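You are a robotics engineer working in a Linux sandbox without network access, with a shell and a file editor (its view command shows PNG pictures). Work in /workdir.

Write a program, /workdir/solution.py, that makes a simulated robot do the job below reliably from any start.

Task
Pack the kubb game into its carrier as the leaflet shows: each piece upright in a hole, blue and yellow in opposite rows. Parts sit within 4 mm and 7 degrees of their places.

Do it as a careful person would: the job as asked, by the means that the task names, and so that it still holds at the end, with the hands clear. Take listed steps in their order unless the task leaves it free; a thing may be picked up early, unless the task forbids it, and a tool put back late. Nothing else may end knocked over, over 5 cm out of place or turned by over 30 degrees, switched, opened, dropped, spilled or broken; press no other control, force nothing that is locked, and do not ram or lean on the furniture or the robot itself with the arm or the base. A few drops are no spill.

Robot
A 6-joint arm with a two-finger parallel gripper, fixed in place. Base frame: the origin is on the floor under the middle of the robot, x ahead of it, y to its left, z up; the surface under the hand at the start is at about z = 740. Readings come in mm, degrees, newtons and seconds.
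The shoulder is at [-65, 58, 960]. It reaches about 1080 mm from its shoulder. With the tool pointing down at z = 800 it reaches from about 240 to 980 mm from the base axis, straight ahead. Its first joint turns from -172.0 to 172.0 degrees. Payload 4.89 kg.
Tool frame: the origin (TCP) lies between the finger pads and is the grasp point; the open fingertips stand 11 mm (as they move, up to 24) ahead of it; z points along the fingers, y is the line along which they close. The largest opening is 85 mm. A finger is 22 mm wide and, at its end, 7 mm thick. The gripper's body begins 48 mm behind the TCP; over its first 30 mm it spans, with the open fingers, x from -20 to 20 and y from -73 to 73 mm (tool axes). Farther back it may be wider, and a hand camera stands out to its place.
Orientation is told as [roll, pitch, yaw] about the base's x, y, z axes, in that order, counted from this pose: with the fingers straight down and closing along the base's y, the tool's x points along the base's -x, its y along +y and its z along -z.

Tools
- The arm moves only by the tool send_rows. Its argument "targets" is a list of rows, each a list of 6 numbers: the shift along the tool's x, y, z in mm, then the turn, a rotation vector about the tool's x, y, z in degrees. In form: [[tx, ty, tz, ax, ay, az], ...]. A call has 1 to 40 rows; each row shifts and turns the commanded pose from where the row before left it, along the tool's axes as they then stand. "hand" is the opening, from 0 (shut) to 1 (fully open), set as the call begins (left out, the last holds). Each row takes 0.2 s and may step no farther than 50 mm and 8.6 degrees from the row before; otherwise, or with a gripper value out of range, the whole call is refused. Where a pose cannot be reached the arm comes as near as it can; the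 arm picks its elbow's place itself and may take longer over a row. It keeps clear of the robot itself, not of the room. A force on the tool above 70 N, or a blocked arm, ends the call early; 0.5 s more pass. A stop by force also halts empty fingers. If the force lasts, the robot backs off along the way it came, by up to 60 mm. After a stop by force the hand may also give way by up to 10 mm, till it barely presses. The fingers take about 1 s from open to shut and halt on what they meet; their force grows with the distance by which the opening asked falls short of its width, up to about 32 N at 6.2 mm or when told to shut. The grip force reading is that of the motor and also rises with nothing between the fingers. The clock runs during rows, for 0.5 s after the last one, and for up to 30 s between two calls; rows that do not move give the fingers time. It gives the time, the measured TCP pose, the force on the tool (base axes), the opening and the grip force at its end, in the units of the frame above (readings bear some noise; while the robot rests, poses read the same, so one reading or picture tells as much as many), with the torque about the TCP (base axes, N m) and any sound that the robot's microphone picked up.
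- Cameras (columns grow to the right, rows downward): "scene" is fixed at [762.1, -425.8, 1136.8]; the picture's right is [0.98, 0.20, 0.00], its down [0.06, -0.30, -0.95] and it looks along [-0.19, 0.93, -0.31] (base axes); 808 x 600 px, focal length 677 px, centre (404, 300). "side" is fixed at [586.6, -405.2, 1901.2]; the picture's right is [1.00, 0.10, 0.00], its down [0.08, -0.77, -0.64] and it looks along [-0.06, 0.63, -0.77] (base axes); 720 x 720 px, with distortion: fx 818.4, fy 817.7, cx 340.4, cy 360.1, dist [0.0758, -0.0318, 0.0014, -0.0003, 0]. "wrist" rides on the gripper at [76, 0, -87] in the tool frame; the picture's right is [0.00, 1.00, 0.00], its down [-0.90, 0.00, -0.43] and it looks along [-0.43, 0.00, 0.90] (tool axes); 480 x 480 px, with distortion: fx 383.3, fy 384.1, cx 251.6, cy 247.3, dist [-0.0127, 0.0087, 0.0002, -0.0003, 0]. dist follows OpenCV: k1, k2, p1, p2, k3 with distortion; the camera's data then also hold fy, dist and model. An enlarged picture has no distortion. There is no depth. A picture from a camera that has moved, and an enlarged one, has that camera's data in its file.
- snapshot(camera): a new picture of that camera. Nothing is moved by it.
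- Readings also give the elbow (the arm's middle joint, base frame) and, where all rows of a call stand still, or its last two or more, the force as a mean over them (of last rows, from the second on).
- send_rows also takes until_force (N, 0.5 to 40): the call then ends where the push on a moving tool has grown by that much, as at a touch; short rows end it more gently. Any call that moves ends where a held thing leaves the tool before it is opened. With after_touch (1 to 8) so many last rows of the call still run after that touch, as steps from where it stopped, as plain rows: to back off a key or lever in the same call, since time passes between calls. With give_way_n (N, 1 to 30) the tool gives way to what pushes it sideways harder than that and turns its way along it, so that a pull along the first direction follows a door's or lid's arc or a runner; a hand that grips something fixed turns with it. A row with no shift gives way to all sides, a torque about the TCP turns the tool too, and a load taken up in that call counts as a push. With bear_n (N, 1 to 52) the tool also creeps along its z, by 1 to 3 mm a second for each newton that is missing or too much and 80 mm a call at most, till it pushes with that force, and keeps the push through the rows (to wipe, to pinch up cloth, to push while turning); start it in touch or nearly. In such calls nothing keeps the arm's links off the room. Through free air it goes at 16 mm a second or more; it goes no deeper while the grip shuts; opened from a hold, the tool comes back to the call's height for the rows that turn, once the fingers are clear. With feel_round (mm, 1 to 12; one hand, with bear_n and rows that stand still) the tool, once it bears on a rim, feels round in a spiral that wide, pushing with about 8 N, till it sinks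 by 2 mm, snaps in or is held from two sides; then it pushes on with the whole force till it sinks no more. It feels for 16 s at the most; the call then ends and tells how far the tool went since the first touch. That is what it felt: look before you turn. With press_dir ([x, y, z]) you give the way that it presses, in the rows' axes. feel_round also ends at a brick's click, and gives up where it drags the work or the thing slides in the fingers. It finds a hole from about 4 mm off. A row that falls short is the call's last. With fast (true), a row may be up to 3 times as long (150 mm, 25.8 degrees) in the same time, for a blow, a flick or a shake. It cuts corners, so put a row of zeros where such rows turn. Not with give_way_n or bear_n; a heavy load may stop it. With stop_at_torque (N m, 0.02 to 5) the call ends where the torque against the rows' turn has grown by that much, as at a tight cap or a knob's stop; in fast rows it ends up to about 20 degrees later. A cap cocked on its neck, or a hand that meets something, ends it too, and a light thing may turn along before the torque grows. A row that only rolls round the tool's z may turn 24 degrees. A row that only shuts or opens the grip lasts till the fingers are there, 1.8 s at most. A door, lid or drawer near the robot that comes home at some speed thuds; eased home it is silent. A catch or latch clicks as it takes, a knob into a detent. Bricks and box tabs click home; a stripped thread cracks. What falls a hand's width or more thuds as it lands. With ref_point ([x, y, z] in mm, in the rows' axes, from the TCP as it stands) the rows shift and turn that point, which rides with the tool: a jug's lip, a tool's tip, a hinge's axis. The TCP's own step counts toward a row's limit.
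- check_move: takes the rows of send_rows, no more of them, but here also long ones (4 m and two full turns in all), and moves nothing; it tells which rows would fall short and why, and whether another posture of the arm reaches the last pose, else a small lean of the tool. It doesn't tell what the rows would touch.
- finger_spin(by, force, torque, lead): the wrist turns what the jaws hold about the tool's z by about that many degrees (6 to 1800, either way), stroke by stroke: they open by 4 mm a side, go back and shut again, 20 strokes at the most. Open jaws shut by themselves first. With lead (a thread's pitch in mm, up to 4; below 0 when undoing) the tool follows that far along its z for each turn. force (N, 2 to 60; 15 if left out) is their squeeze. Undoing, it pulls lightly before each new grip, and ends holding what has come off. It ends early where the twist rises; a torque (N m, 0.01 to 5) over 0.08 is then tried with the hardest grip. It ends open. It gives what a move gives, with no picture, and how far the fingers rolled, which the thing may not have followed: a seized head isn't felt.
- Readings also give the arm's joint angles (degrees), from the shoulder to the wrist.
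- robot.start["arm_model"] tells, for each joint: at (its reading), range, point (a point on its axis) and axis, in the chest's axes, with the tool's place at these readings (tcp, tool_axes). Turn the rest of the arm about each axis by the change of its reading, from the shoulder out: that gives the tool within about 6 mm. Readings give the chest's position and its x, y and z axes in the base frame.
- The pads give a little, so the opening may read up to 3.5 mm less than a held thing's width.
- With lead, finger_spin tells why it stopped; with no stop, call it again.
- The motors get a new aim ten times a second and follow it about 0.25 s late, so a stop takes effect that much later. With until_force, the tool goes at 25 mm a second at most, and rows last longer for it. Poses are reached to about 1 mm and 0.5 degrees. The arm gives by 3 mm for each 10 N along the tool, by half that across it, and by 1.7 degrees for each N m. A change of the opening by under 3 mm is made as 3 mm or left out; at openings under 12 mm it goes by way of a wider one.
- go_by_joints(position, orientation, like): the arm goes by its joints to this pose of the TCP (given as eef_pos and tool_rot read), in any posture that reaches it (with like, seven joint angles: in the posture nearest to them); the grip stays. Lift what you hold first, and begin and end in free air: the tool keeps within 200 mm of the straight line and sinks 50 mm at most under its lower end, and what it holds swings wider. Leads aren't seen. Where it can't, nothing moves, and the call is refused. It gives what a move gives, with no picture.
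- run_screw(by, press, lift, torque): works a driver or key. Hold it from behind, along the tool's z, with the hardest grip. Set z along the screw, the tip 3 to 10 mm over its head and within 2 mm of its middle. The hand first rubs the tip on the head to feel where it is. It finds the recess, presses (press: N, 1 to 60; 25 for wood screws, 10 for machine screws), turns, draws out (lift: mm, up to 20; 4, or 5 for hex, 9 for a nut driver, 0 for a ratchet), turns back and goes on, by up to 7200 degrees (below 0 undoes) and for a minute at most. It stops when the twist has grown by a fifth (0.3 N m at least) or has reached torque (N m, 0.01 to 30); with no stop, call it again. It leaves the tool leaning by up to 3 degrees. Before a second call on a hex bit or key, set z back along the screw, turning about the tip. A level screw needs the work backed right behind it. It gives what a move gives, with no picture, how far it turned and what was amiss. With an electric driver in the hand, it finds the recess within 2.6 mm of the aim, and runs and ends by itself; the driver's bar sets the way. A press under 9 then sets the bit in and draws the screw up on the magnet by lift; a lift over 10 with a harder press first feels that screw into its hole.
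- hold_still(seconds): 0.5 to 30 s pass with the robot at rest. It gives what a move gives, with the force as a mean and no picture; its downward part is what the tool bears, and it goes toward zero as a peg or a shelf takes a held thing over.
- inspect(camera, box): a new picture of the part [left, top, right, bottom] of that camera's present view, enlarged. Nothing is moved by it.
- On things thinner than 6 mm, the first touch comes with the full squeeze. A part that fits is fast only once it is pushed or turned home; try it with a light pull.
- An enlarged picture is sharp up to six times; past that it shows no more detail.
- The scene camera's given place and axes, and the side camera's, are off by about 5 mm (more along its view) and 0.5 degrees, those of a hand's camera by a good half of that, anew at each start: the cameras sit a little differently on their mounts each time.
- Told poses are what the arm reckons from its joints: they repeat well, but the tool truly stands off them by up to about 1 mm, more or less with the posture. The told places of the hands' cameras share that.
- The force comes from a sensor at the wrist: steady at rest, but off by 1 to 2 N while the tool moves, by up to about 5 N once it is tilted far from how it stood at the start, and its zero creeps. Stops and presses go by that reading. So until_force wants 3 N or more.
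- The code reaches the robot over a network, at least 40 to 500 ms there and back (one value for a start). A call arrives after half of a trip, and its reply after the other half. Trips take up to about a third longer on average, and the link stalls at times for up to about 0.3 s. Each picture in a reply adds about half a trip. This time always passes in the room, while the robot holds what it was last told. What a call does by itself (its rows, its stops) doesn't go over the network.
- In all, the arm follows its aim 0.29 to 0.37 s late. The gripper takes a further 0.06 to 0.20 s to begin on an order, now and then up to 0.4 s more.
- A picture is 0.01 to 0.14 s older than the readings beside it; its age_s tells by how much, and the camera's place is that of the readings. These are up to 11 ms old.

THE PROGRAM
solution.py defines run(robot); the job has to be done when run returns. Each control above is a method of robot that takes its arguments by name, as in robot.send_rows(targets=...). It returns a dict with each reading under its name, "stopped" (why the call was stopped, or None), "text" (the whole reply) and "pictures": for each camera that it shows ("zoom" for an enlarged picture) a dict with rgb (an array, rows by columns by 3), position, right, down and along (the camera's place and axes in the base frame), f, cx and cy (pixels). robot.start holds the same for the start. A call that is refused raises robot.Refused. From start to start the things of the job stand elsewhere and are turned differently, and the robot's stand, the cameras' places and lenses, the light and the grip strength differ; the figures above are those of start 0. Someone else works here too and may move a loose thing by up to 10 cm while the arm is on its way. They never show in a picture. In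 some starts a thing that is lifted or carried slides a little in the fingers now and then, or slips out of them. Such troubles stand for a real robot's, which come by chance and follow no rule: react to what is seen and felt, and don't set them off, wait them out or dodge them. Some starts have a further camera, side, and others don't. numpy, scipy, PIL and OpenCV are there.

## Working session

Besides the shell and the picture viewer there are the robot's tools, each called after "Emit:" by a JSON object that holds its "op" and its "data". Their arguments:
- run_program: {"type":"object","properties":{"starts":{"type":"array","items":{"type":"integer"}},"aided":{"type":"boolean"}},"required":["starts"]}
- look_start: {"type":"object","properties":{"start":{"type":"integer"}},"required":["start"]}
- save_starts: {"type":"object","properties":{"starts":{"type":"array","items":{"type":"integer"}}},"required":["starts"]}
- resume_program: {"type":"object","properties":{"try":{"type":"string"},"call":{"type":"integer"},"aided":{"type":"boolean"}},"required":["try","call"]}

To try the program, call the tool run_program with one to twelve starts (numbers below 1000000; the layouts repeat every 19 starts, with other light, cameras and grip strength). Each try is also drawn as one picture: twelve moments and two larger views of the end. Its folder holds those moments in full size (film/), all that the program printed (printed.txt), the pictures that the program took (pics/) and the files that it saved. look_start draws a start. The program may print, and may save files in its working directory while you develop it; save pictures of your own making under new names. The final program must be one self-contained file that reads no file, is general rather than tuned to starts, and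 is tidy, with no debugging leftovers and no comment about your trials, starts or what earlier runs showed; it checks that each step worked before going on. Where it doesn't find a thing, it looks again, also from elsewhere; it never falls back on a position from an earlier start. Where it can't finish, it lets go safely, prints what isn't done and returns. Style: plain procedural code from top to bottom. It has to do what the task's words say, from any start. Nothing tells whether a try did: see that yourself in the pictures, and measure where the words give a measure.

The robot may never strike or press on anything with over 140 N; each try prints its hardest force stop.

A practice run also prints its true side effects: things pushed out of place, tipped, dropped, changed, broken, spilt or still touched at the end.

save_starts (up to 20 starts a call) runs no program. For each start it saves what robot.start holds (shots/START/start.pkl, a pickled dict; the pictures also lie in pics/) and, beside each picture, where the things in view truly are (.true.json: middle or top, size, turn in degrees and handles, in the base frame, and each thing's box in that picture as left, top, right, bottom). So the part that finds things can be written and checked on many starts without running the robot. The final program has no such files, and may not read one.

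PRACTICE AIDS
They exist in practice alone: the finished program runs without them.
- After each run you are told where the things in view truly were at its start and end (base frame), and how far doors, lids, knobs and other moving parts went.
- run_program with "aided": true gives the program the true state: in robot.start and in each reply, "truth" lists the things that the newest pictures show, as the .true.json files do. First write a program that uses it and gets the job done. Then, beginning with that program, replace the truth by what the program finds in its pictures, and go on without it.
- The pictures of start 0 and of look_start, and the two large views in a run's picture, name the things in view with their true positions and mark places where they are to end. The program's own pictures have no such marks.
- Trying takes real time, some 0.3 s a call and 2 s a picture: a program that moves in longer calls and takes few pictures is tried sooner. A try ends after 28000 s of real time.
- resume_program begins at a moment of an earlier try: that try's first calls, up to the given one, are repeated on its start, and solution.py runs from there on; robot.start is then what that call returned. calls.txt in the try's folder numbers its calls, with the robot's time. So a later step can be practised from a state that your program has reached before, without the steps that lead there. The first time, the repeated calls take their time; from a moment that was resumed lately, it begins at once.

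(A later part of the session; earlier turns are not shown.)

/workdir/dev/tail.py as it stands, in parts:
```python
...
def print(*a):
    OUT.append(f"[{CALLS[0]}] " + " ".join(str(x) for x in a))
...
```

```bash
cd /workdir && sed -n 1055,1518p solution.py
```

```text
def tool_pose(job):
    turned = Rotation.from_euler("xyz", job.reading["tool_rot"], degrees=True).as_matrix()
    return np.array(job.reading["eef_pos"], float), turned @ TOOL_DOWN


def move(job, poses, opening=None, step=45.0, rest=1, **options):
    """Takes the tool, and the held piece with it, through the poses; False if it was stopped or fell short."""
    p, R = tool_pose(job)
    rows = []
    if poses:
        for next_p, next_R in zip(*path_through(job.arm, [(p, R)] + list(poses), step)):
            rows.append(np.r_[(next_p - p) @ R, turn_vector(R.T @ next_R)].tolist())
            p, R = next_p, next_R
    rows += [[0.0] * 6] * rest
    if opening is not None:
        options["hand"] = float(min(opening / FULL_OPENING, 1.0))
    for first in range(0, len(rows), 40):
        job.reading = job.robot.send_rows(targets=rows[first:first + 40], **options)
        arrived = not job.reading["stopped"] and "out of reach" not in job.reading["text"]
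        if not arrived:
            break
    if job.held is not None:
        p, R = tool_pose(job)
        job.held.R = R @ job.grip[1].T
        job.held.p = p - job.held.R @ job.grip[0]
    return arrived


def shift(job, by, **options):
    p, R = tool_pose(job)
    return move(job, [(p + by, R)], **options)


def note_grip(job):
    """Stores the tool's pose in the held piece's frame."""
    p, R = tool_pose(job)
    job.grip = (p - job.held.p) @ job.held.R, job.held.R.T @ R


def still_held(job):
    return -4 < job.reading["opening"] - 2 * job.held.half[0] < 6


def travel(job, goal, opening=None):
    """Goes to the goal over everything that is known; False if there is no way or the arm was stopped."""
    start = tool_pose(job)
    skins = [hand_skin(round(width)) for width in (job.reading["opening"], opening) if width is not None]
    if job.held is not None:
        skins.append((skin_of(solids_of([job.held]), 12) - start[0]) @ start[1])
    route = plan_route(job, start, goal, np.vstack(skins), obstacles(job, job.held))
    return route is not None and move(job, route, opening)


def look(job, camera, things=None):
    """A new picture, enlarged to just show the things if some are given."""
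    p, R = tool_pose(job)
    whole = job.whole_view[camera]
    size = np.array(whole.rgb.shape[1::-1])
    low, high = np.zeros(2), size
    if things:
        if camera == "wrist":
            whole.told_p, whole.told_R = p + R @ CAMERA_AT, R @ CAMERA_AXES
        place_view(whole, np.zeros(6))
        pixels = project(whole, np.vstack([t.p + (CORNERS * (t.half + 12)) @ t.R.T for t in things]))
        span = size * np.clip(np.max(np.ptp(pixels, axis=0) / size), 0.17, 1)
        low = np.clip((pixels.min(axis=0) + pixels.max(axis=0) - span) / 2, 0, size - span)
        high = low + span
    picture = job.robot.inspect(camera=camera, box=np.r_[low, high].round().astype(int).tolist())["pictures"]["zoom"]
    blockers = hand_solids(p, R, job.reading["opening"]) + arm_solids(job.arm, p, R)
    return make_view(picture, camera, whole.mount, blockers)


def look_fixed(job, things=None):
    return [look(job, camera, things) for camera in job.fixed_cameras]


def look_from(job, target, distance, yaw, pitch, things=None):
    """A list of the wrist picture that faces the target, or an empty one if the arm can't get there. yaw counts from
    the side that faces the robot. The pose is drawn in or pushed out till it is within reach and clear."""
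    outward = unit((target - job.arm.shoulder) * [1, 1, 0])
    R = turn((heading(outward) + yaw) * UP) @ turn([0, pitch, 0]) @ TOOL_DOWN
    p = target - R @ (CAMERA_AT + distance * CAMERA_AXES[:, 2])
    places = p - np.outer(sorted(range(-300, 500, 20), key=abs), outward)
    turns = np.tile(R, (len(places), 1, 1))
    fair = clearance(job, places, turns, hand_skin(FULL_OPENING), obstacles(job)) > 25
    fair &= solve_arm(job.arm, places, turns)[0][:, 2] > 25
    if fair.any() and travel(job, (places[fair.argmax()], R), FULL_OPENING):
        return [look(job, "wrist", things)]
    return []


# ---------------------------------------------------------------- keeping track of things

def things_of(job):
    return [job.carrier] + job.pieces + ([job.leaflet] if job.leaflet else [])


def loose_pieces(job, kind=None):
    return [t for t in job.pieces if t.hole is None and t is not job.held and kind in (None, t.kind)]


def missing(job, kind):
    return COUNT[kind] - sum(piece.kind == kind for piece in job.pieces)


def forget(job, piece):
    job.pieces = [other for other in job.pieces if other is not piece]
    job.forgotten.append(piece)
    job.lost_at = np.r_[piece.p[:2], job.table_z + 20]
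    if piece is job.held:
        job.held = None


def follow_carrier(job):
    for piece in job.pieces:
        if piece.hole is not None:
            piece.p, piece.R = seat_of(job, piece.kind, piece.hole), job.carrier.R


def hole_under(job, piece):
    """The hole, of those meant for it, in which the piece stands upright and fully down, or None."""
    upright = piece.R[2, 2] if piece.kind == "king" else abs(piece.R[2, 2])
    for hole in job.holes[piece.kind]:
        if upright > np.cos(np.radians(5)) and np.linalg.norm(piece.p - seat_of(job, piece.kind, hole)) < 4:
            return hole
    return None


def track_carrier(job, views):
    """Checks that the carrier is where it was, and finds it again if not; False if these views don't show it."""
    carrier = job.carrier
    was = carrier.p, carrier.R
    share, samples = edge_support(carrier, views, things_of(job))
    if share > 0.65 or samples < 60:
        return True
    seek_nearby(carrier, views, things_of(job), carrier.p, freedom((130, 130, 0), (0, 0, 40)))
    follow_carrier(job)
    fit([(carrier, freedom((3, 3, 0.1), (0.02, 0.02, 2)))], views, things_of(job), (4, 3, 2, 1.5, 1), VIEW_ERROR)
    follow_carrier(job)
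    share, samples = edge_support(carrier, views, things_of(job))
    if share > 0.65 and samples >= 60:
        return True
    carrier.p, carrier.R = was
    follow_carrier(job)
    return False


def drop_moved_pieces(job, views):
    """Forgets the loose pieces that these views should show but don't."""
    for piece in loose_pieces(job):
        share, samples = piece_support(piece, views, things_of(job))
        if samples > 25 and share < SURE:
            if share < SURE / 2 or refine_piece(piece, views, things_of(job), job.table_z)[0] < SURE:
                forget(job, piece)


def check_packed(job, views, pieces):
    """Forgets those of the packed pieces that these views don't show standing in their holes."""
    if not track_carrier(job, views):
        return
    for piece in pieces:
        fit([(piece, freedom((1, 1, 1), (1.5, 1.5, 1.5)))], views, things_of(job), (3, 2, 1.5), VIEW_ERROR)
        share, samples = edge_support(piece, views, things_of(job))
        if samples > 25 and (share < SURE or hole_under(job, piece) is None):
            forget(job, piece)
    follow_carrier(job)


def add_missing_pieces(job, views, middle, radius):
    """Takes the clearest finds first. A faint one doesn't count where pieces have come to nothing again and again."""
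    phantoms = [t for t in job.forgotten if sum(np.linalg.norm(t.p - other.p) < 15 for other in job.forgotten) > 2]
    for least, on_board, kind in itertools.product(TRUST, (True, False), ("king", "blue", "yellow", "baton")):
        known = things_of(job) + (phantoms if least < TRUST[0] else [])
        job.pieces += find_pieces(kind, missing(job, kind), views, known, make_grid(middle, radius, 5), job.table_z,
                                  on_board, least)


def sweep(job, middle, yaw, pitch, bearings, stretch=1.0):
    """Wrist pictures from high up along an arc round the robot, begun at its nearer end."""
    spoke = (middle - job.arm.shoulder) * [stretch, stretch, 1]
    targets = job.arm.shoulder + turn(np.outer(bearings, UP)) @ spoke
    if np.linalg.norm(targets[[0, -1]] - tool_pose(job)[0], axis=1).argmin():
        targets = targets[::-1]
    return [view for target in targets for view in look_from(job, target, 480, yaw, pitch)]


def calibrate_fixed_camera(job, views):
    """Corrects a fixed camera's mount on the carrier; False if its pictures don't agree with the carrier then."""
    top = job.carrier.p + job.carrier.half[2] * UP
    seen = find_carrier(views, make_grid(top, 260, 2), top[2])
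    if seen is not None:
        right, down = (project(views[0], np.r_[seen.p[:2], top[2]]) - project(views[0], top)) / views[0].f
        views[0].mount[3:5] = np.degrees([down, -right])
    for view in views:
        place_view(view, np.zeros(6))
    fit([(job.carrier, np.zeros((6, 6)))], views, things_of(job), (4, 3, 3, 2, 1.5), None, MOUNT_ERROR)
    return edge_support(job.carrier, views, things_of(job))[0] > SURE


def survey(job):
    """Finds the carrier, the leaflet and the pieces, and on them the cameras' true mounts; False with no carrier."""
    top = TABLE_Z + 2 * HALF["carrier"][2]
    everywhere = make_grid(job.arm.shoulder, 1100, 4)
    shift(job, max(TABLE_Z + 360 - tool_pose(job)[0][2], 0) * UP)
    carrier = find_carrier(look_fixed(job), everywhere, top)
    if carrier is None:
        ahead = job.arm.shoulder + 750 * unit((tool_pose(job)[0] - job.arm.shoulder) * [1, 1, 0])
        carrier = find_carrier(sweep(job, np.r_[ahead[:2], top], 0, 10, range(-80, 81, 20)), everywhere, top)
    if carrier is None:
        return False
    views = sweep(job, carrier.p, -120, 25, range(-38, 39, 19))
    views += sweep(job, carrier.p, -30, 12, range(-36, 37, 18), 1.12)
    fixed = look_fixed(job, [carrier])
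    job.leaflet = find_leaflet(views + look_fixed(job), carrier, job.arm.shoulder)
    job.carrier = carrier = find_carrier(views, make_grid(carrier.p, 300, 3), top) or carrier
    close = [view for yaw, pitch in ((-110, 5), (0, -15), (110, 5))
             for view in look_from(job, carrier.p, 350, yaw, pitch)]
    views += close
    free = freedom((10, 10, 3), (0.05, 0.05, 3))
    fit([(carrier, free)], close, [], (10, 8, 6, 4, 3, 2), VIEW_ERROR, MOUNT_ERROR)
    fit([(carrier, free)], views, [], (3, 2, 1.5, 1), VIEW_ERROR, MOUNT_ERROR)
    for pair in zip(fixed, look_fixed(job, [carrier])):
        if not calibrate_fixed_camera(job, pair):
            job.fixed_cameras.remove(pair[0].camera)
    job.table_z = lowest(carrier)
    add_missing_pieces(job, views + look_fixed(job), carrier.p, 750)
    views += look_fixed(job, [carrier]) + look_fixed(job, things_of(job))
    fit([(thing, freedom((3, 3, 0.3), (0.05, 0.05, 3))) for thing in [carrier] + job.pieces], views, things_of(job),
        (4, 3, 2, 1.5, 1, 1), VIEW_ERROR, MOUNT_ERROR)
    job.table_z = lowest(carrier)
    job.holes = assign_holes(job)
    job.board_spots = [np.r_[t.p[:2], job.table_z + BOARD] for t in job.pieces
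                       if t.kind in ("yellow", "blue") and abs(lowest(t) - job.table_z - BOARD) < 2]
    return True


def search(job, place=None):
    """Looks from several sides round the place, or over the whole table; True if no piece is missing after that."""
    views = []
    if place is None:
        place, radius = job.carrier.p, 750
        for stretch in (0.9, 1.12):
            views += sweep(job, place, job.rng.uniform(-140, 140), 20, range(-48, 49, 16), stretch)
        job.leaflet = job.leaflet or find_leaflet(views, job.carrier, job.arm.shoulder)
    else:
        radius = 300
        yaws = np.array([-100, 0, 100]) * np.copysign(1, solve_arm(job.arm, *tool_pose(job))[0][5])
        views += [view for yaw in yaws + job.rng.uniform(-25, 25) for view in look_from(job, place, 400, yaw, 10)]
    views += look_fixed(job, things_of(job))
    track_carrier(job, views)
    drop_moved_pieces(job, views)
    add_missing_pieces(job, views, place, radius)
    for piece in loose_pieces(job):
        piece.hole = hole_under(job, piece)
    job.lost_at = None
    return not any(missing(job, kind) for kind in ORDER)


def measure_in_hand(job):
    """Measures the held piece and the carrier together; False if the piece's edges don't bear the result out."""
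    piece, carrier = job.held, job.carrier
    views = [look(job, "wrist")] + look_fixed(job, [piece, carrier])
    if not track_carrier(job, views):
        return False
    p, R = tool_pose(job)
    errors = {"wrist": (0.1, 0.03), "scene": (1.0, 0.02), "side": (1.0, 0.02)}
    seek_nearby(piece, views, things_of(job), p + 8 * R[:, 2], freedom((22, 0, 22), (0, 25, 0), R))
    loose = [(piece, freedom((1.5, 0.3, 1.5), (0.15, 1.5, 0.2), R)),
             (carrier, freedom((0.5, 0.5, 0.3), (0.02, 0.02, 0.15)))]
    fit(loose, views, things_of(job), (2, 1.5, 1, 1), errors)
    follow_carrier(job)
    note_grip(job)
    return edge_support(piece, views, things_of(job))[0] > SURE


# ---------------------------------------------------------------- taking and placing

def pick_up(job, pick):
    """Takes the piece after a close look; False if things weren't as expected."""
    piece = pick.piece
    if not travel(job, (pick.p + LIFT * UP, pick.R), pick.opening):
        return False
    views = [look(job, "wrist")] + look_fixed(job, [t for t in job.pieces if np.linalg.norm(t.p - piece.p) < 200])
    track_carrier(job, views)
    drop_moved_pieces(job, views)
    if job.lost_at is not None:
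        return False
    if piece.kind == "baton":
        seek_nearby(piece, views, things_of(job), piece.p, freedom((0, 0, 40), (0, 0, 0), piece.R))
    support, _ = refine_piece(piece, views, things_of(job), job.table_z)
    if support < SURE:
        forget(job, piece)
        return False
    pick.frame = piece.R = max(like_turns(piece), key=lambda frame: np.sum(frame * pick.frame))
    pick.p, pick.R = piece.p + piece.R @ pick.grip[0], piece.R @ pick.grip[1]
    if clearance(job, pick.p[None], pick.R[None], hand_skin(pick.opening), obstacles(job, piece))[0] < 0.3:
        return False
    move(job, [(pick.p + (LIFT - 10) * UP, pick.R)], rest=0)
    if move(job, [(pick.p, pick.R)], step=5, until_force=6):
        move(job, [], 0, rest=3)
        p, R = tool_pose(job)
        piece.p = piece.p - (piece.p - p) @ R[:, 1] * R[:, 1]
        piece.R = turn(np.degrees(np.cross(piece.R[:, 1], R[:, 1]))) @ piece.R
        job.held = piece
        note_grip(job)
        if still_held(job) and shift(job, LIFT * UP, step=25, rest=0) and still_held(job):
            return True
    forget(job, piece)
    let_go(job, pick.opening)
    return False


def let_go(job, opening):
    job.held = None
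    move(job, [], max(opening, job.reading["opening"] + 4), rest=2)
    shift(job, LIFT * UP, step=30)


def aim(job, place, height):
    """The tool pose that holds the piece upright with its foot at this height above the hole."""
    frame = job.carrier.R @ place.spin
    middle = seat_of(job, job.held.kind, place.hole) + (HOLE_DEPTH + height) * UP
    return middle + frame @ job.grip[0], frame @ job.grip[1]


def foot_offset(job, place):
    """Where the held piece's foot is, counted from the middle of the hole's rim."""
    piece, carrier = job.held, job.carrier
    return piece.p - piece.half[2] * piece.R[:, 2] - carrier.p - carrier.R @ np.r_[place.hole, carrier.half[2]]


def insert(job, place):
    """Lowers the held piece to the hole's bottom by touch, trying a little aside when it meets the rim."""
    for nudge in NUDGES:
        if not move(job, [aim(job, place, 6)], step=20):
            return False
        miss = foot_offset(job, place) * [1, 1, 0] - job.carrier.R[:, :2] @ nudge
        if np.linalg.norm(miss) > 0.5:
            shift(job, -miss)
        shift(job, -(foot_offset(job, place)[2] + HOLE_DEPTH + 14) * UP, step=2, rest=0, until_force=10)
        if not still_held(job):
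            return False
        if job.reading["stopped"] and foot_offset(job, place)[2] < -HOLE_DEPTH / 2:
            return True
        shift(job, max(10 - foot_offset(job, place)[2], 8) * UP, step=10)
        if not (still_held(job) and measure_in_hand(job)):
            return False
    return False


def pack_held(job, place):
    """Carries the held piece to a hole, puts it in, lets go and checks it; False if it is still held or was lost."""
    piece = job.held
    high = 2 * piece.half[2] - HOLE_DEPTH + 30
    if not (travel(job, aim(job, place, high)) and still_held(job) and measure_in_hand(job)):
        return False
    first, place = place, plan_place(job, piece, job.grip, place)
    if place is None:
        return False
    if place.hole != first.hole or np.sum(place.spin * first.spin) < 2.99:
        if not (travel(job, aim(job, place, high)) and still_held(job) and measure_in_hand(job)):
            return False
    move(job, [aim(job, place, high - 10)], step=25, rest=0)
    if not (move(job, [aim(job, place, 10)], step=5, until_force=8) and still_held(job) and measure_in_hand(job)
            and insert(job, place)):
        return False
    let_go(job, place.opening)
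    piece.hole = place.hole
    follow_carrier(job)
    check_packed(job, [look(job, "wrist")] + look_fixed(job, [piece, job.carrier]), [piece])
    return True


def lower_and_let_go(job, opening):
    """Lowers the held piece till it rests on what is under it."""
    if still_held(job):
        shift(job, (job.table_z - lowest(job.held)) * UP, step=2, rest=0, until_force=4)
    if not still_held(job):
        forget(job, job.held)
    let_go(job, opening)


def set_down(job, place):
    """Stands or lays the held piece at the place, or right below if there is no way there."""
    middle = place.p - place.frame @ place.grip[0]
    travel(job, (middle + place.frame @ job.grip[0] + 30 * UP, place.frame @ job.grip[1]))
    lower_and_let_go(job, place.opening)


def carry_out(job, plan):
    """Moves one piece as planned; True if that has packed it. A piece that won't go in is put back."""
    piece = plan.pick.piece
    if pick_up(job, plan.pick):
        if plan.place.hole is None:
            set_down(job, plan.place)
            return False
        if pack_held(job, plan.place):
            return job.lost_at is None
        if still_held(job):
            job.failed_poses.append(plan.place)
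            set_down(job, plan.pick)
        else:
            forget(job, piece)
            let_go(job, plan.place.opening)
    job.failed_poses.append(plan.pick)
    return False


# ---------------------------------------------------------------- the job

def pack_kind(job, kind):
    """Packs the pieces of one kind, looking again after each setback, till all are in or nothing more helps."""
    setbacks = 0
    while free_holes(job, kind) and setbacks < PATIENCE:
        if job.lost_at is not None and not search(job, job.lost_at):
            search(job)
        pieces = loose_pieces(job, kind)
        plan = plan_step(job, pieces) if pieces else None
        if plan is not None and carry_out(job, plan):
            setbacks = 0
            continue
        setbacks += 1 if plan is not None else 3
        if plan is None and pieces:
            forget(job, pieces[job.rng.integers(len(pieces))])
        elif plan is None or setbacks % 4 == 0:
            search(job)


def check_packing(job):
    """Looks at the carrier from above and forgets each piece that isn't in its hole."""
    top = job.carrier.p + 60 * UP
    views = [view for yaw in (-60, 60) for view in look_from(job, top, 380, yaw, 10)]
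    packed = [piece for piece in job.pieces if piece.hole is not None]
    check_packed(job, views + look_fixed(job, packed + [job.carrier]), packed)


def run(robot):
    job = SimpleNamespace(robot=robot, reading=robot.start, arm=read_arm(robot.start), rng=np.random.default_rng(0),
                          whole_view={camera: make_view(picture, camera, np.zeros(6), [])
                                      for camera, picture in robot.start["pictures"].items()},
                          fixed_cameras=[camera for camera in robot.start["pictures"] if camera != "wrist"],
                          table_z=TABLE_Z, carrier=None, leaflet=None, pieces=[], holes=None, board_spots=None,
                          held=None, grip=None, lost_at=None, forgotten=[], failed_poses=[])
    try:
        if not survey(job):
            print("Nothing is packed: the carrier was not found.")
            return
        if job.leaflet is None or any(missing(job, kind) for kind in ORDER):
            search(job)
        for _ in range(3):
            for kind in ORDER:
                pack_kind(job, kind)
            check_packing(job)
            if not any(free_holes(job, kind) for kind in ORDER):
                break
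    except robot.Refused as refusal:
        print("The robot refused a call:", refusal)
        if job.held is not None:
            lower_and_let_go(job, 2 * job.held.half[0] + 8)
    left = {kind: COUNT[kind] - sum(t.kind == kind and t.hole is not None for t in job.pieces) for kind in ORDER}
    if any(left.values()):
        print("Not packed:", ", ".join(f"{count} x {kind}" for kind, count in left.items() if count))
    else:
        print("All pieces stand in their holes.")
```

```bash
cd /workdir/runs && ls 022_start22804 && ls 022_start22804/pics | head -8; cat 022_start*/printed.txt | head -30; for x in "22804 120" "28509 155" "28509 196" "32314 96" "32314 200" "34215 118" "34215 258" "34215 325" "39907 95" "39907 161" "39907 191"; do set -- $x; echo "== $1 $2"; awk -v c=$2 '{n=$1+0} n>=c-12 && n<=c+2' 022_start$1/calls.txt | cut -c1-140; done
```

```text
calls.txt
film
film.png
pics
printed.txt
solution.py
000_scene.json
000_scene.png
000_side.json
000_side.png
000_wrist.json
000_wrist.png
002_zoom.json
002_zoom.png
All pieces stand in their holes.
All pieces stand in their holes.
All pieces stand in their holes.
All pieces stand in their holes.
All pieces stand in their holes.
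All pieces stand in their holes.
All pieces stand in their holes.
All pieces stand in their holes.
All pieces stand in their holes.
All pieces stand in their holes.
All pieces stand in their holes.
All pieces stand in their holes.
== 22804 120
108 244.0 s send_rows
109 245.3 s send_rows
110 250.7 s send_rows
111 252.6 s send_rows
112 254.3 s send_rows
113 254.6 s inspect
114 255.1 s inspect
115 255.5 s inspect
116 260.2 s send_rows
117 260.4 s inspect
118 260.9 s inspect
119 261.4 s inspect
120 263.4 s send_rows
121 267.1 s send_rows
122 269.0 s send_rows
== 28509 155
143 270.2 s inspect
144 272.8 s send_rows
145 278.3 s send_rows
146 279.7 s send_rows
147 281.4 s send_rows
148 281.5 s inspect
149 281.6 s inspect
150 281.8 s inspect
151 287.2 s send_rows
152 287.3 s inspect
153 287.4 s inspect
154 287.6 s inspect
155 289.4 s send_rows
156 293.0 s send_rows
157 295.4 s send_rows
== 28509 196
184 342.7 s inspect
185 345.1 s send_rows
186 350.6 s send_rows
187 352.0 s send_rows
188 353.7 s send_rows
189 353.8 s inspect
190 353.9 s inspect
191 354.1 s inspect
192 358.3 s send_rows
193 358.4 s inspect
194 358.5 s inspect
195 358.7 s inspect
196 360.4 s send_rows
197 364.0 s send_rows
198 366.1 s send_rows
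== 32314 96
84 192.4 s send_rows
85 193.7 s send_rows
86 199.1 s send_rows
87 200.7 s send_rows
88 202.4 s send_rows
89 202.7 s inspect
90 203.2 s inspect
91 203.6 s inspect
92 208.9 s send_rows
93 209.2 s inspect
94 209.6 s inspect
95 210.0 s inspect
96 212.1 s send_rows
97 215.7 s send_rows
98 217.6 s send_rows
== 32314 200
188 376.6 s send_rows
189 377.9 s send_rows
190 383.4 s send_rows
191 385.3 s send_rows
192 387.0 s send_rows
193 387.3 s inspect
194 387.8 s inspect
195 388.2 s inspect
196 392.7 s send_rows
197 393.0 s inspect
198 393.5 s inspect
199 393.9 s inspect
200 395.7 s send_rows
201 399.4 s send_rows
202 401.2 s send_rows
== 34215 118
106 225.4 s inspect
107 227.9 s send_rows
108 233.3 s send_rows
109 234.8 s send_rows
110 236.4 s send_rows
111 236.6 s inspect
112 236.9 s inspect
113 237.2 s inspect
114 243.8 s send_rows
115 244.0 s inspect
116 244.2 s inspect
117 244.5 s inspect
118 246.4 s send_rows
119 250.1 s send_rows
120 252.0 s send_rows
== 34215 258
246 466.1 s inspect
247 468.5 s send_rows
248 473.7 s send_rows
249 475.2 s send_rows
250 476.8 s send_rows
251 477.0 s inspect
252 477.3 s inspect
253 477.6 s inspect
254 482.8 s send_rows
255 483.0 s inspect
256 483.2 s inspect
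257 483.5 s inspect
258 485.3 s send_rows
259 489.0 s send_rows
260 490.9 s send_rows
== 34215 325
313 576.6 s send_rows
314 577.9 s send_rows
315 583.2 s send_rows
316 584.7 s send_rows
317 586.4 s send_rows
318 586.5 s inspect
319 586.8 s inspect
320 587.1 s inspect
321 590.9 s send_rows
322 591.1 s inspect
323 591.3 s inspect
324 591.6 s inspect
325 593.3 s send_rows
326 597.0 s send_rows
327 599.0 s send_rows
== 39907 95
83 182.3 s send_rows
84 183.5 s send_rows
85 188.8 s send_rows
86 190.3 s send_rows
87 191.9 s send_rows
88 192.0 s inspect
89 192.2 s inspect
90 192.4 s inspect
91 199.4 s send_rows
92 199.5 s inspect
93 199.8 s inspect
94 200.0 s inspect
95 201.8 s send_rows
96 205.4 s send_rows
97 207.7 s send_rows
== 39907 161
149 290.8 s inspect
150 293.1 s send_rows
151 298.5 s send_rows
152 300.0 s send_rows
153 301.6 s send_rows
154 301.7 s inspect
155 301.9 s inspect
156 302.1 s inspect
157 306.9 s send_rows
158 307.0 s inspect
159 307.2 s inspect
160 307.4 s inspect
161 309.2 s send_rows
162 312.9 s send_rows
163 314.9 s send_rows
== 39907 191
179 342.0 s send_rows
180 345.6 s send_rows
181 347.4 s send_rows
182 348.8 s send_rows
183 351.7 s send_rows
184 356.1 s send_rows
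185 357.5 s send_rows
186 359.1 s send_rows
187 363.1 s send_rows
188 363.3 s inspect
189 363.5 s inspect
190 363.7 s inspect
191 365.6 s send_rows
192 369.0 s send_rows
193 370.8 s send_rows
```

```bash
cd /workdir/runs && for x in "22804 120" "28509 155" "28509 196" "32314 96" "32314 200" "34215 118" "34215 258" "34215 325" "39907 95" "39907 161" "39907 191"; do set -- $x; echo -n "== $1 $2: "; awk -v c=$2 '{n=$1+0; d=$2-t; t=$2} n>=c && n<=c+22 {printf "%s%s(%.1f) ", n, ($4=="inspect"?"I":"m"), d}' 022_start$1/calls.txt; echo; done
```

```text
== 22804 120: 120m(2.0) 121m(3.7) 122m(1.9) 123m(1.5) 124m(1.8) 125m(2.1) 126m(1.7) 127m(3.8) 128I(0.3) 129m(4.3) 130I(0.4) 131m(4.2) 132I(0.4) 133I(0.5) 134I(0.4) 135m(8.9) 136I(0.3) 137I(0.5) 138I(0.6) 139m(1.9) 140m(3.5) 141m(1.9) 142m(1.6) 
== 28509 155: 155m(1.8) 156m(3.6) 157m(2.4) 158m(2.0) 159m(1.6) 160m(3.2) 161I(0.1) 162m(4.1) 163I(0.1) 164m(4.1) 165I(0.1) 166I(0.1) 167I(0.2) 168m(11.1) 169I(0.0) 170I(0.2) 171I(0.2) 172m(1.7) 173m(3.6) 174m(1.8) 175m(1.4) 176m(5.1) 177I(0.1) 
== 28509 196: 196m(1.7) 197m(3.6) 198m(2.1) 199m(1.4) 200m(1.9) 201m(2.1) 202m(1.6) 203m(4.6) 204I(0.1) 205m(4.1) 206I(0.1) 207m(4.1) 208I(0.1) 209I(0.2) 210I(0.2) 211m(7.4) 212I(0.1) 213I(0.2) 214I(0.2) 215m(1.7) 216m(3.4) 217m(1.8) 218m(1.5) 
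== 32314 96: 96m(2.1) 97m(3.6) 98m(1.9) 99m(1.5) 100m(2.1) 101m(1.7) 102m(2.9) 103I(0.4) 104m(4.2) 105I(0.3) 106m(4.2) 107I(0.3) 108I(0.5) 109I(0.4) 110m(6.3) 111I(0.2) 112I(0.4) 113I(0.4) 114m(1.9) 115m(3.5) 116m(2.0) 117m(1.6) 118m(4.9) 
== 32314 200: 200m(1.8) 201m(3.7) 202m(1.8) 203m(1.8) 204m(2.1) 205m(1.7) 206m(4.5) 207I(0.3) 208m(4.3) 209I(0.3) 210m(4.2) 211I(0.3) 212I(0.4) 213I(0.4) 214m(6.8) 215I(0.3) 216I(0.4) 217I(0.5) 218m(1.8) 219m(3.8) 220m(1.8) 221m(1.5) 222m(3.7) 
== 34215 118: 118m(1.9) 119m(3.7) 120m(1.9) 121m(1.6) 122m(2.0) 123m(1.7) 124m(3.1) 125I(0.1) 126m(4.2) 127I(0.2) 128m(4.2) 129I(0.2) 130I(0.2) 131I(0.3) 132m(11.8) 133I(0.2) 134I(0.2) 135I(0.3) 136m(1.9) 137m(3.4) 138m(2.1) 139m(1.4) 140m(6.6) 
== 34215 258: 258m(1.8) 259m(3.7) 260m(1.9) 261m(1.5) 262m(2.1) 263m(1.6) 264m(3.3) 265I(0.2) 266m(4.2) 267I(0.2) 268m(4.2) 269I(0.1) 270I(0.3) 271I(0.3) 272m(8.4) 273I(0.2) 274I(0.3) 275I(0.2) 276m(1.8) 277m(3.4) 278m(1.9) 279m(1.4) 280m(4.5) 
== 34215 325: 325m(1.7) 326m(3.7) 327m(2.0) 328m(1.5) 329m(3.1) 330m(2.1) 331m(1.7) 332m(3.6) 333I(0.2) 334m(4.2) 335I(0.3) 336m(4.1) 337I(0.4) 338I(0.3) 339I(0.2) 340m(8.8) 341I(0.1) 342I(0.3) 343I(0.3) 344m(1.6) 345m(3.5) 346m(2.3) 347m(1.5) 
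== 39907 95: 95m(1.8) 96m(3.6) 97m(2.3) 98m(2.0) 99m(1.6) 100m(3.3) 101I(0.1) 102m(4.1) 103I(0.1) 104m(4.2) 105I(0.1) 106I(0.2) 107I(0.2) 108m(8.7) 109I(0.1) 110I(0.3) 111I(0.2) 112m(1.8) 113m(3.6) 114m(1.9) 115m(1.4) 116m(4.3) 117I(0.1) 
== 39907 161: 161m(1.8) 162m(3.7) 163m(2.0) 164m(1.5) 165m(2.0) 166m(1.6) 167m(3.9) 168I(0.1) 169m(4.1) 170I(0.2) 171m(4.1) 172I(0.1) 173I(0.2) 174I(0.4) 175m(6.5) 176I(0.1) 177I(0.2) 178I(0.2) 179m(1.9) 180m(3.6) 181m(1.8) 182m(1.4) 183m(2.9) 
== 39907 191: 191m(1.9) 192m(3.4) 193m(1.8) 194m(1.4) 195m(2.0) 196m(1.7) 197m(4.2) 198I(0.1) 199m(4.2) 200I(0.1) 201m(4.1) 202I(0.2) 203I(0.2) 204I(0.2) 205m(7.8) 206I(0.1) 207I(0.2) 208I(0.2) 209m(1.8) 210m(3.4) 211m(1.8) 212m(1.4) 213m(5.1) 
```

```bash
cd /workdir/runs && python3 - <<'E'
from PIL import Image, ImageDraw
import glob,os
rows=[]
for s,ids in ((28509,[152,153,154,161,166,167]),(39907,[92,93,94,101,106,107])):
    row=[]
    for i in ids:
        f=glob.glob(f'022_start{s}/pics/{i:03d}_*.png')
        print(s,i,f)
        if f:
            im=Image.open(f[0]).convert('RGB'); im.thumbnail((520,520))
            ImageDraw.Draw(im).text((5,5),f'{s} {i}',fill=(255,0,0))
            row.append(im)
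    rows+= [row[:3],row[3:]]
W=Image.new('RGB',(1560,520*4),'white')
for r,row in enumerate(rows):
    for c,im in enumerate(row): W.paste(im,(c*520,r*520))
W.save('/workdir/pics/empty_grasps_022.png')
E
```

```text
28509 152 ['022_start28509/pics/152_zoom.png']
28509 153 []
28509 154 []
28509 161 ['022_start28509/pics/161_zoom.png']
28509 166 ['022_start28509/pics/166_zoom.png']
28509 167 []
39907 92 ['022_start39907/pics/092_zoom.png']
39907 93 []
39907 94 []
39907 101 []
39907 106 ['022_start39907/pics/106_zoom.png']
39907 107 ['022_start39907/pics/107_zoom.png']
```

View /workdir/pics/empty_grasps_022.png

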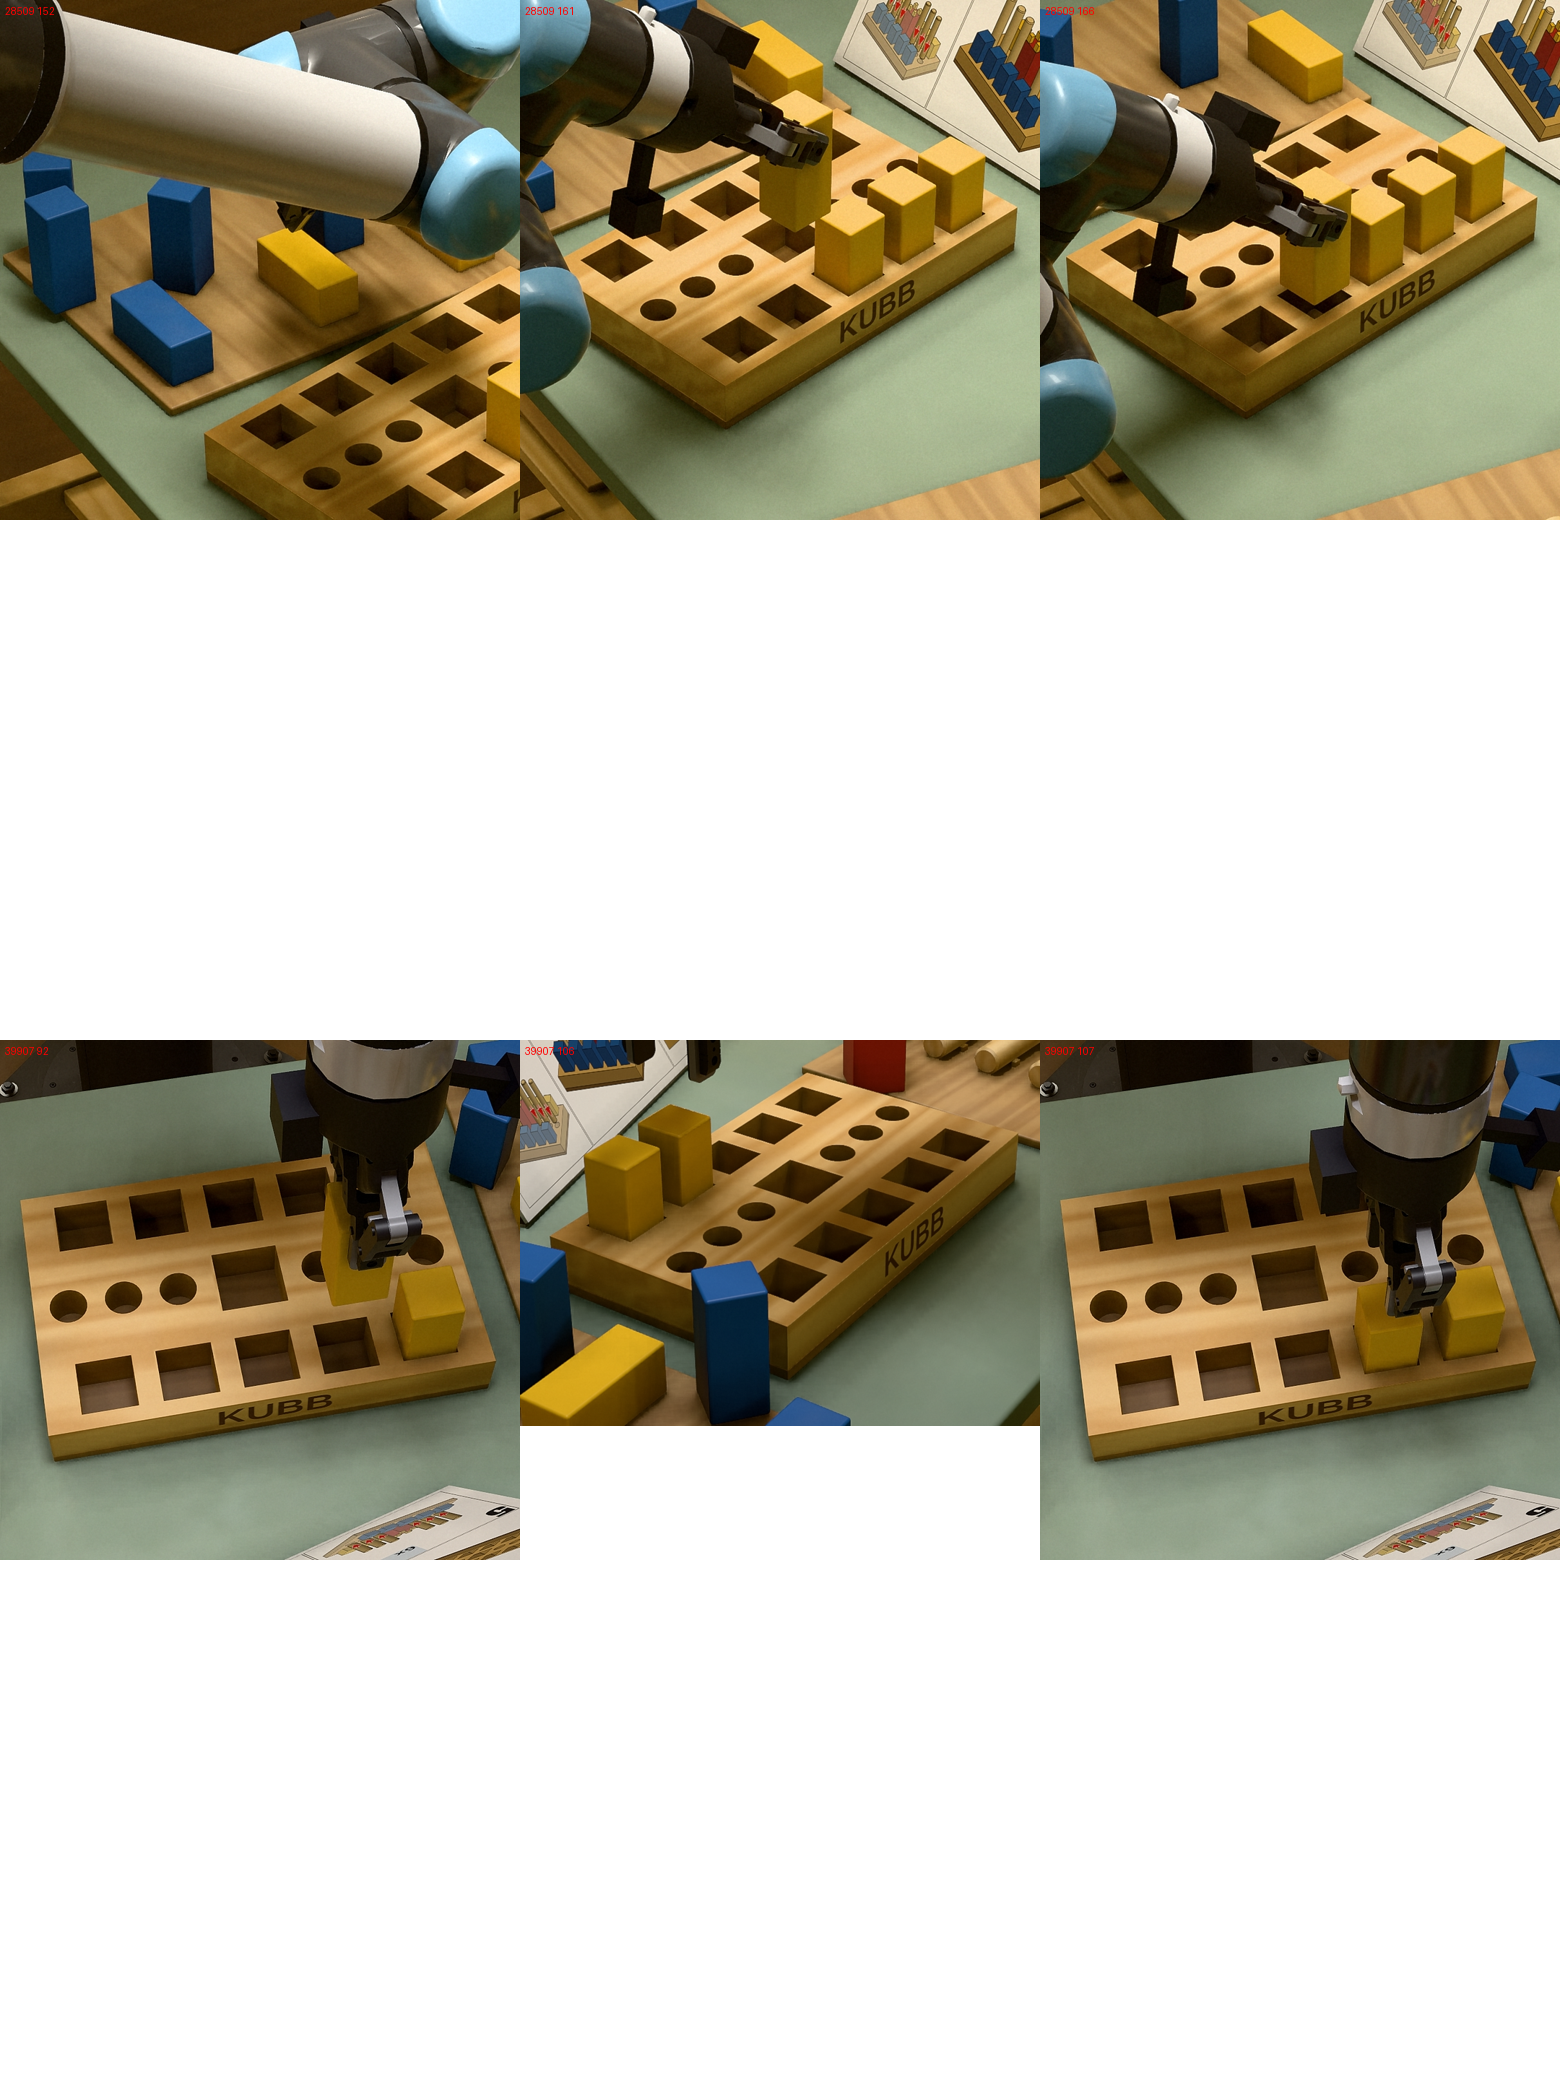

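```bash
cd /workdir/runs && python3 - <<'E'
from PIL import Image, ImageDraw
import glob,os
ev=[(22804,120),(28509,155),(28509,196),(32314,96),(32314,200),(34215,118),(34215,258),(34215,325),(39907,95),(39907,161),(39907,191)]
S=330
W=Image.new('RGB',(S*6,S*6),'white')
for k,(s,c) in enumerate(ev):
    calls=[int(l.split()[0]) for l in open(f'022_start{s}/calls.txt') if 'inspect' in l]
    pics=sorted(glob.glob(f'022_start{s}/pics/*_zoom.png'),key=lambda f:int(os.path.basename(f).split('_')[0]))
    print(s,len(calls),len(pics))
    m=dict(zip(calls,pics))
    before=[x for x in calls if x<c][-3]
    after=[x for x in calls if x>c]
    for j,i in enumerate((before,after[1],after[5])):
        if i not in m: continue
        im=Image.open(m[i]).convert('RGB'); im.thumbnail((S,S))
        ImageDraw.Draw(im).text((5,5),f'{s} call {i} '+('before','search','next pick')[j],fill=(255,0,0))
        W.paste(im,(((k%2)*3+j)*S,(k//2)*S))
W.save('/workdir/pics/losses_022.png')
E
```

```text
22804 246 246
28509 254 254
28509 254 254
32314 254 254
32314 254 254
34215 265 265
34215 265 265
34215 265 265
39907 262 262
39907 262 262
39907 262 262
```

View /workdir/pics/losses_022.png

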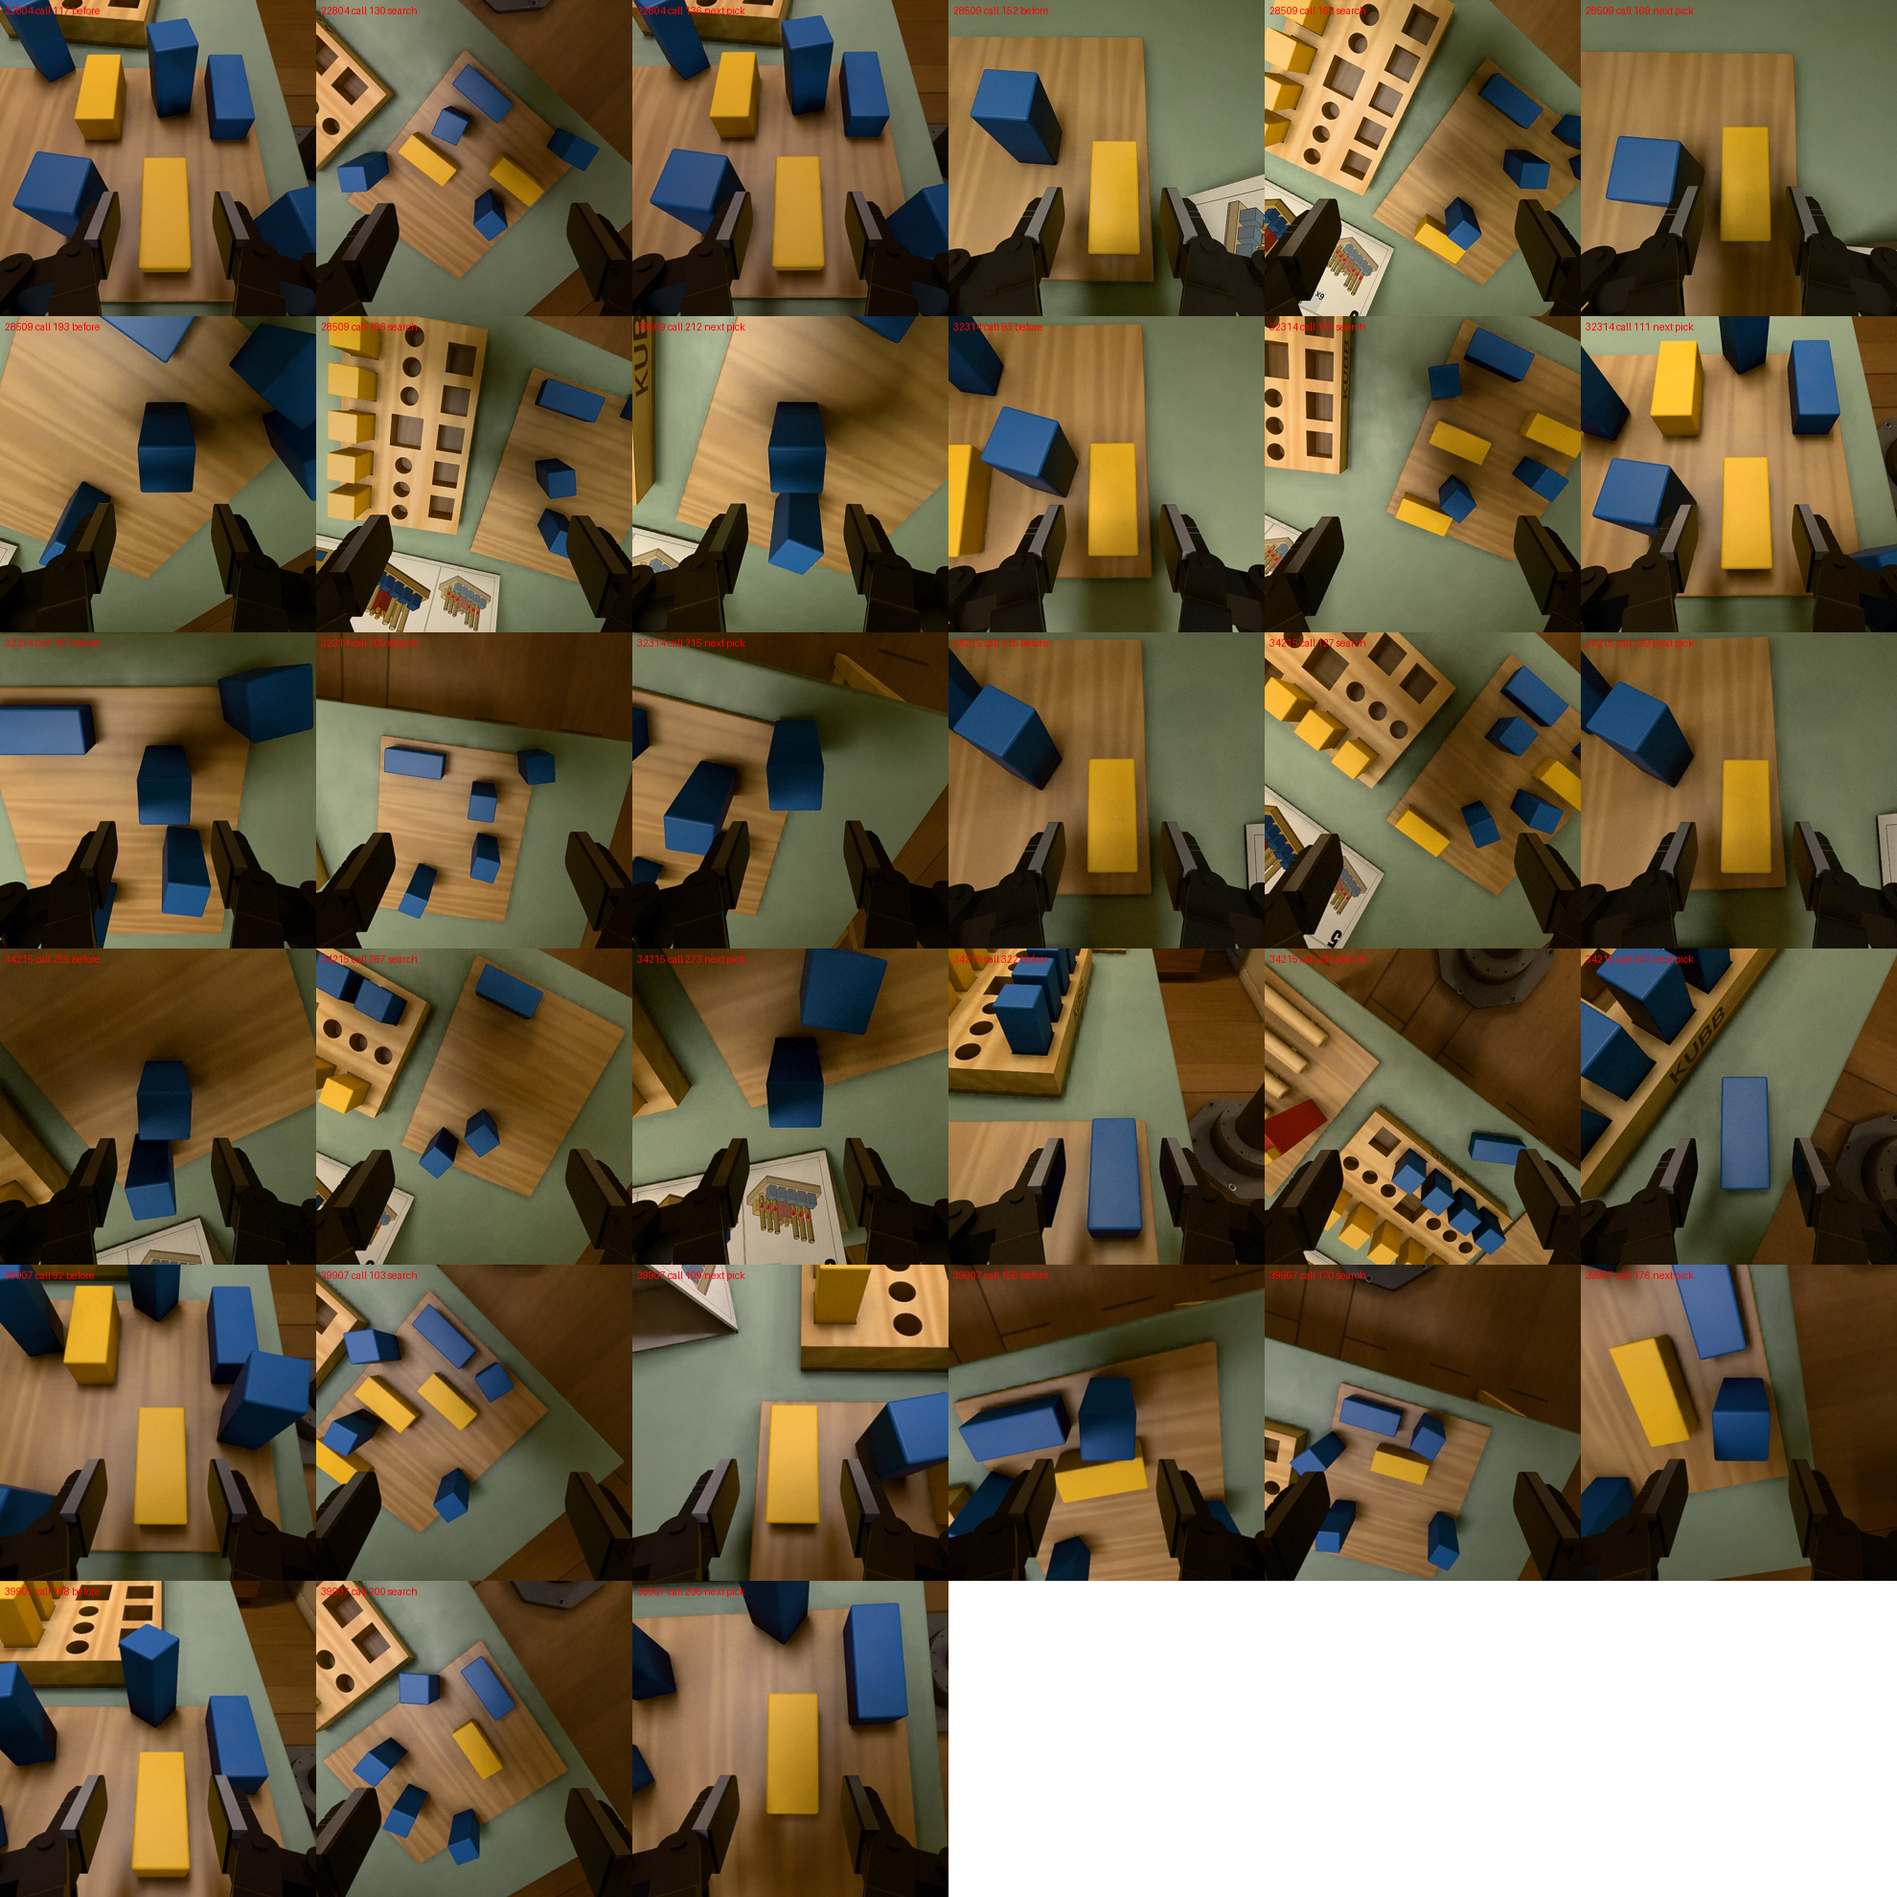

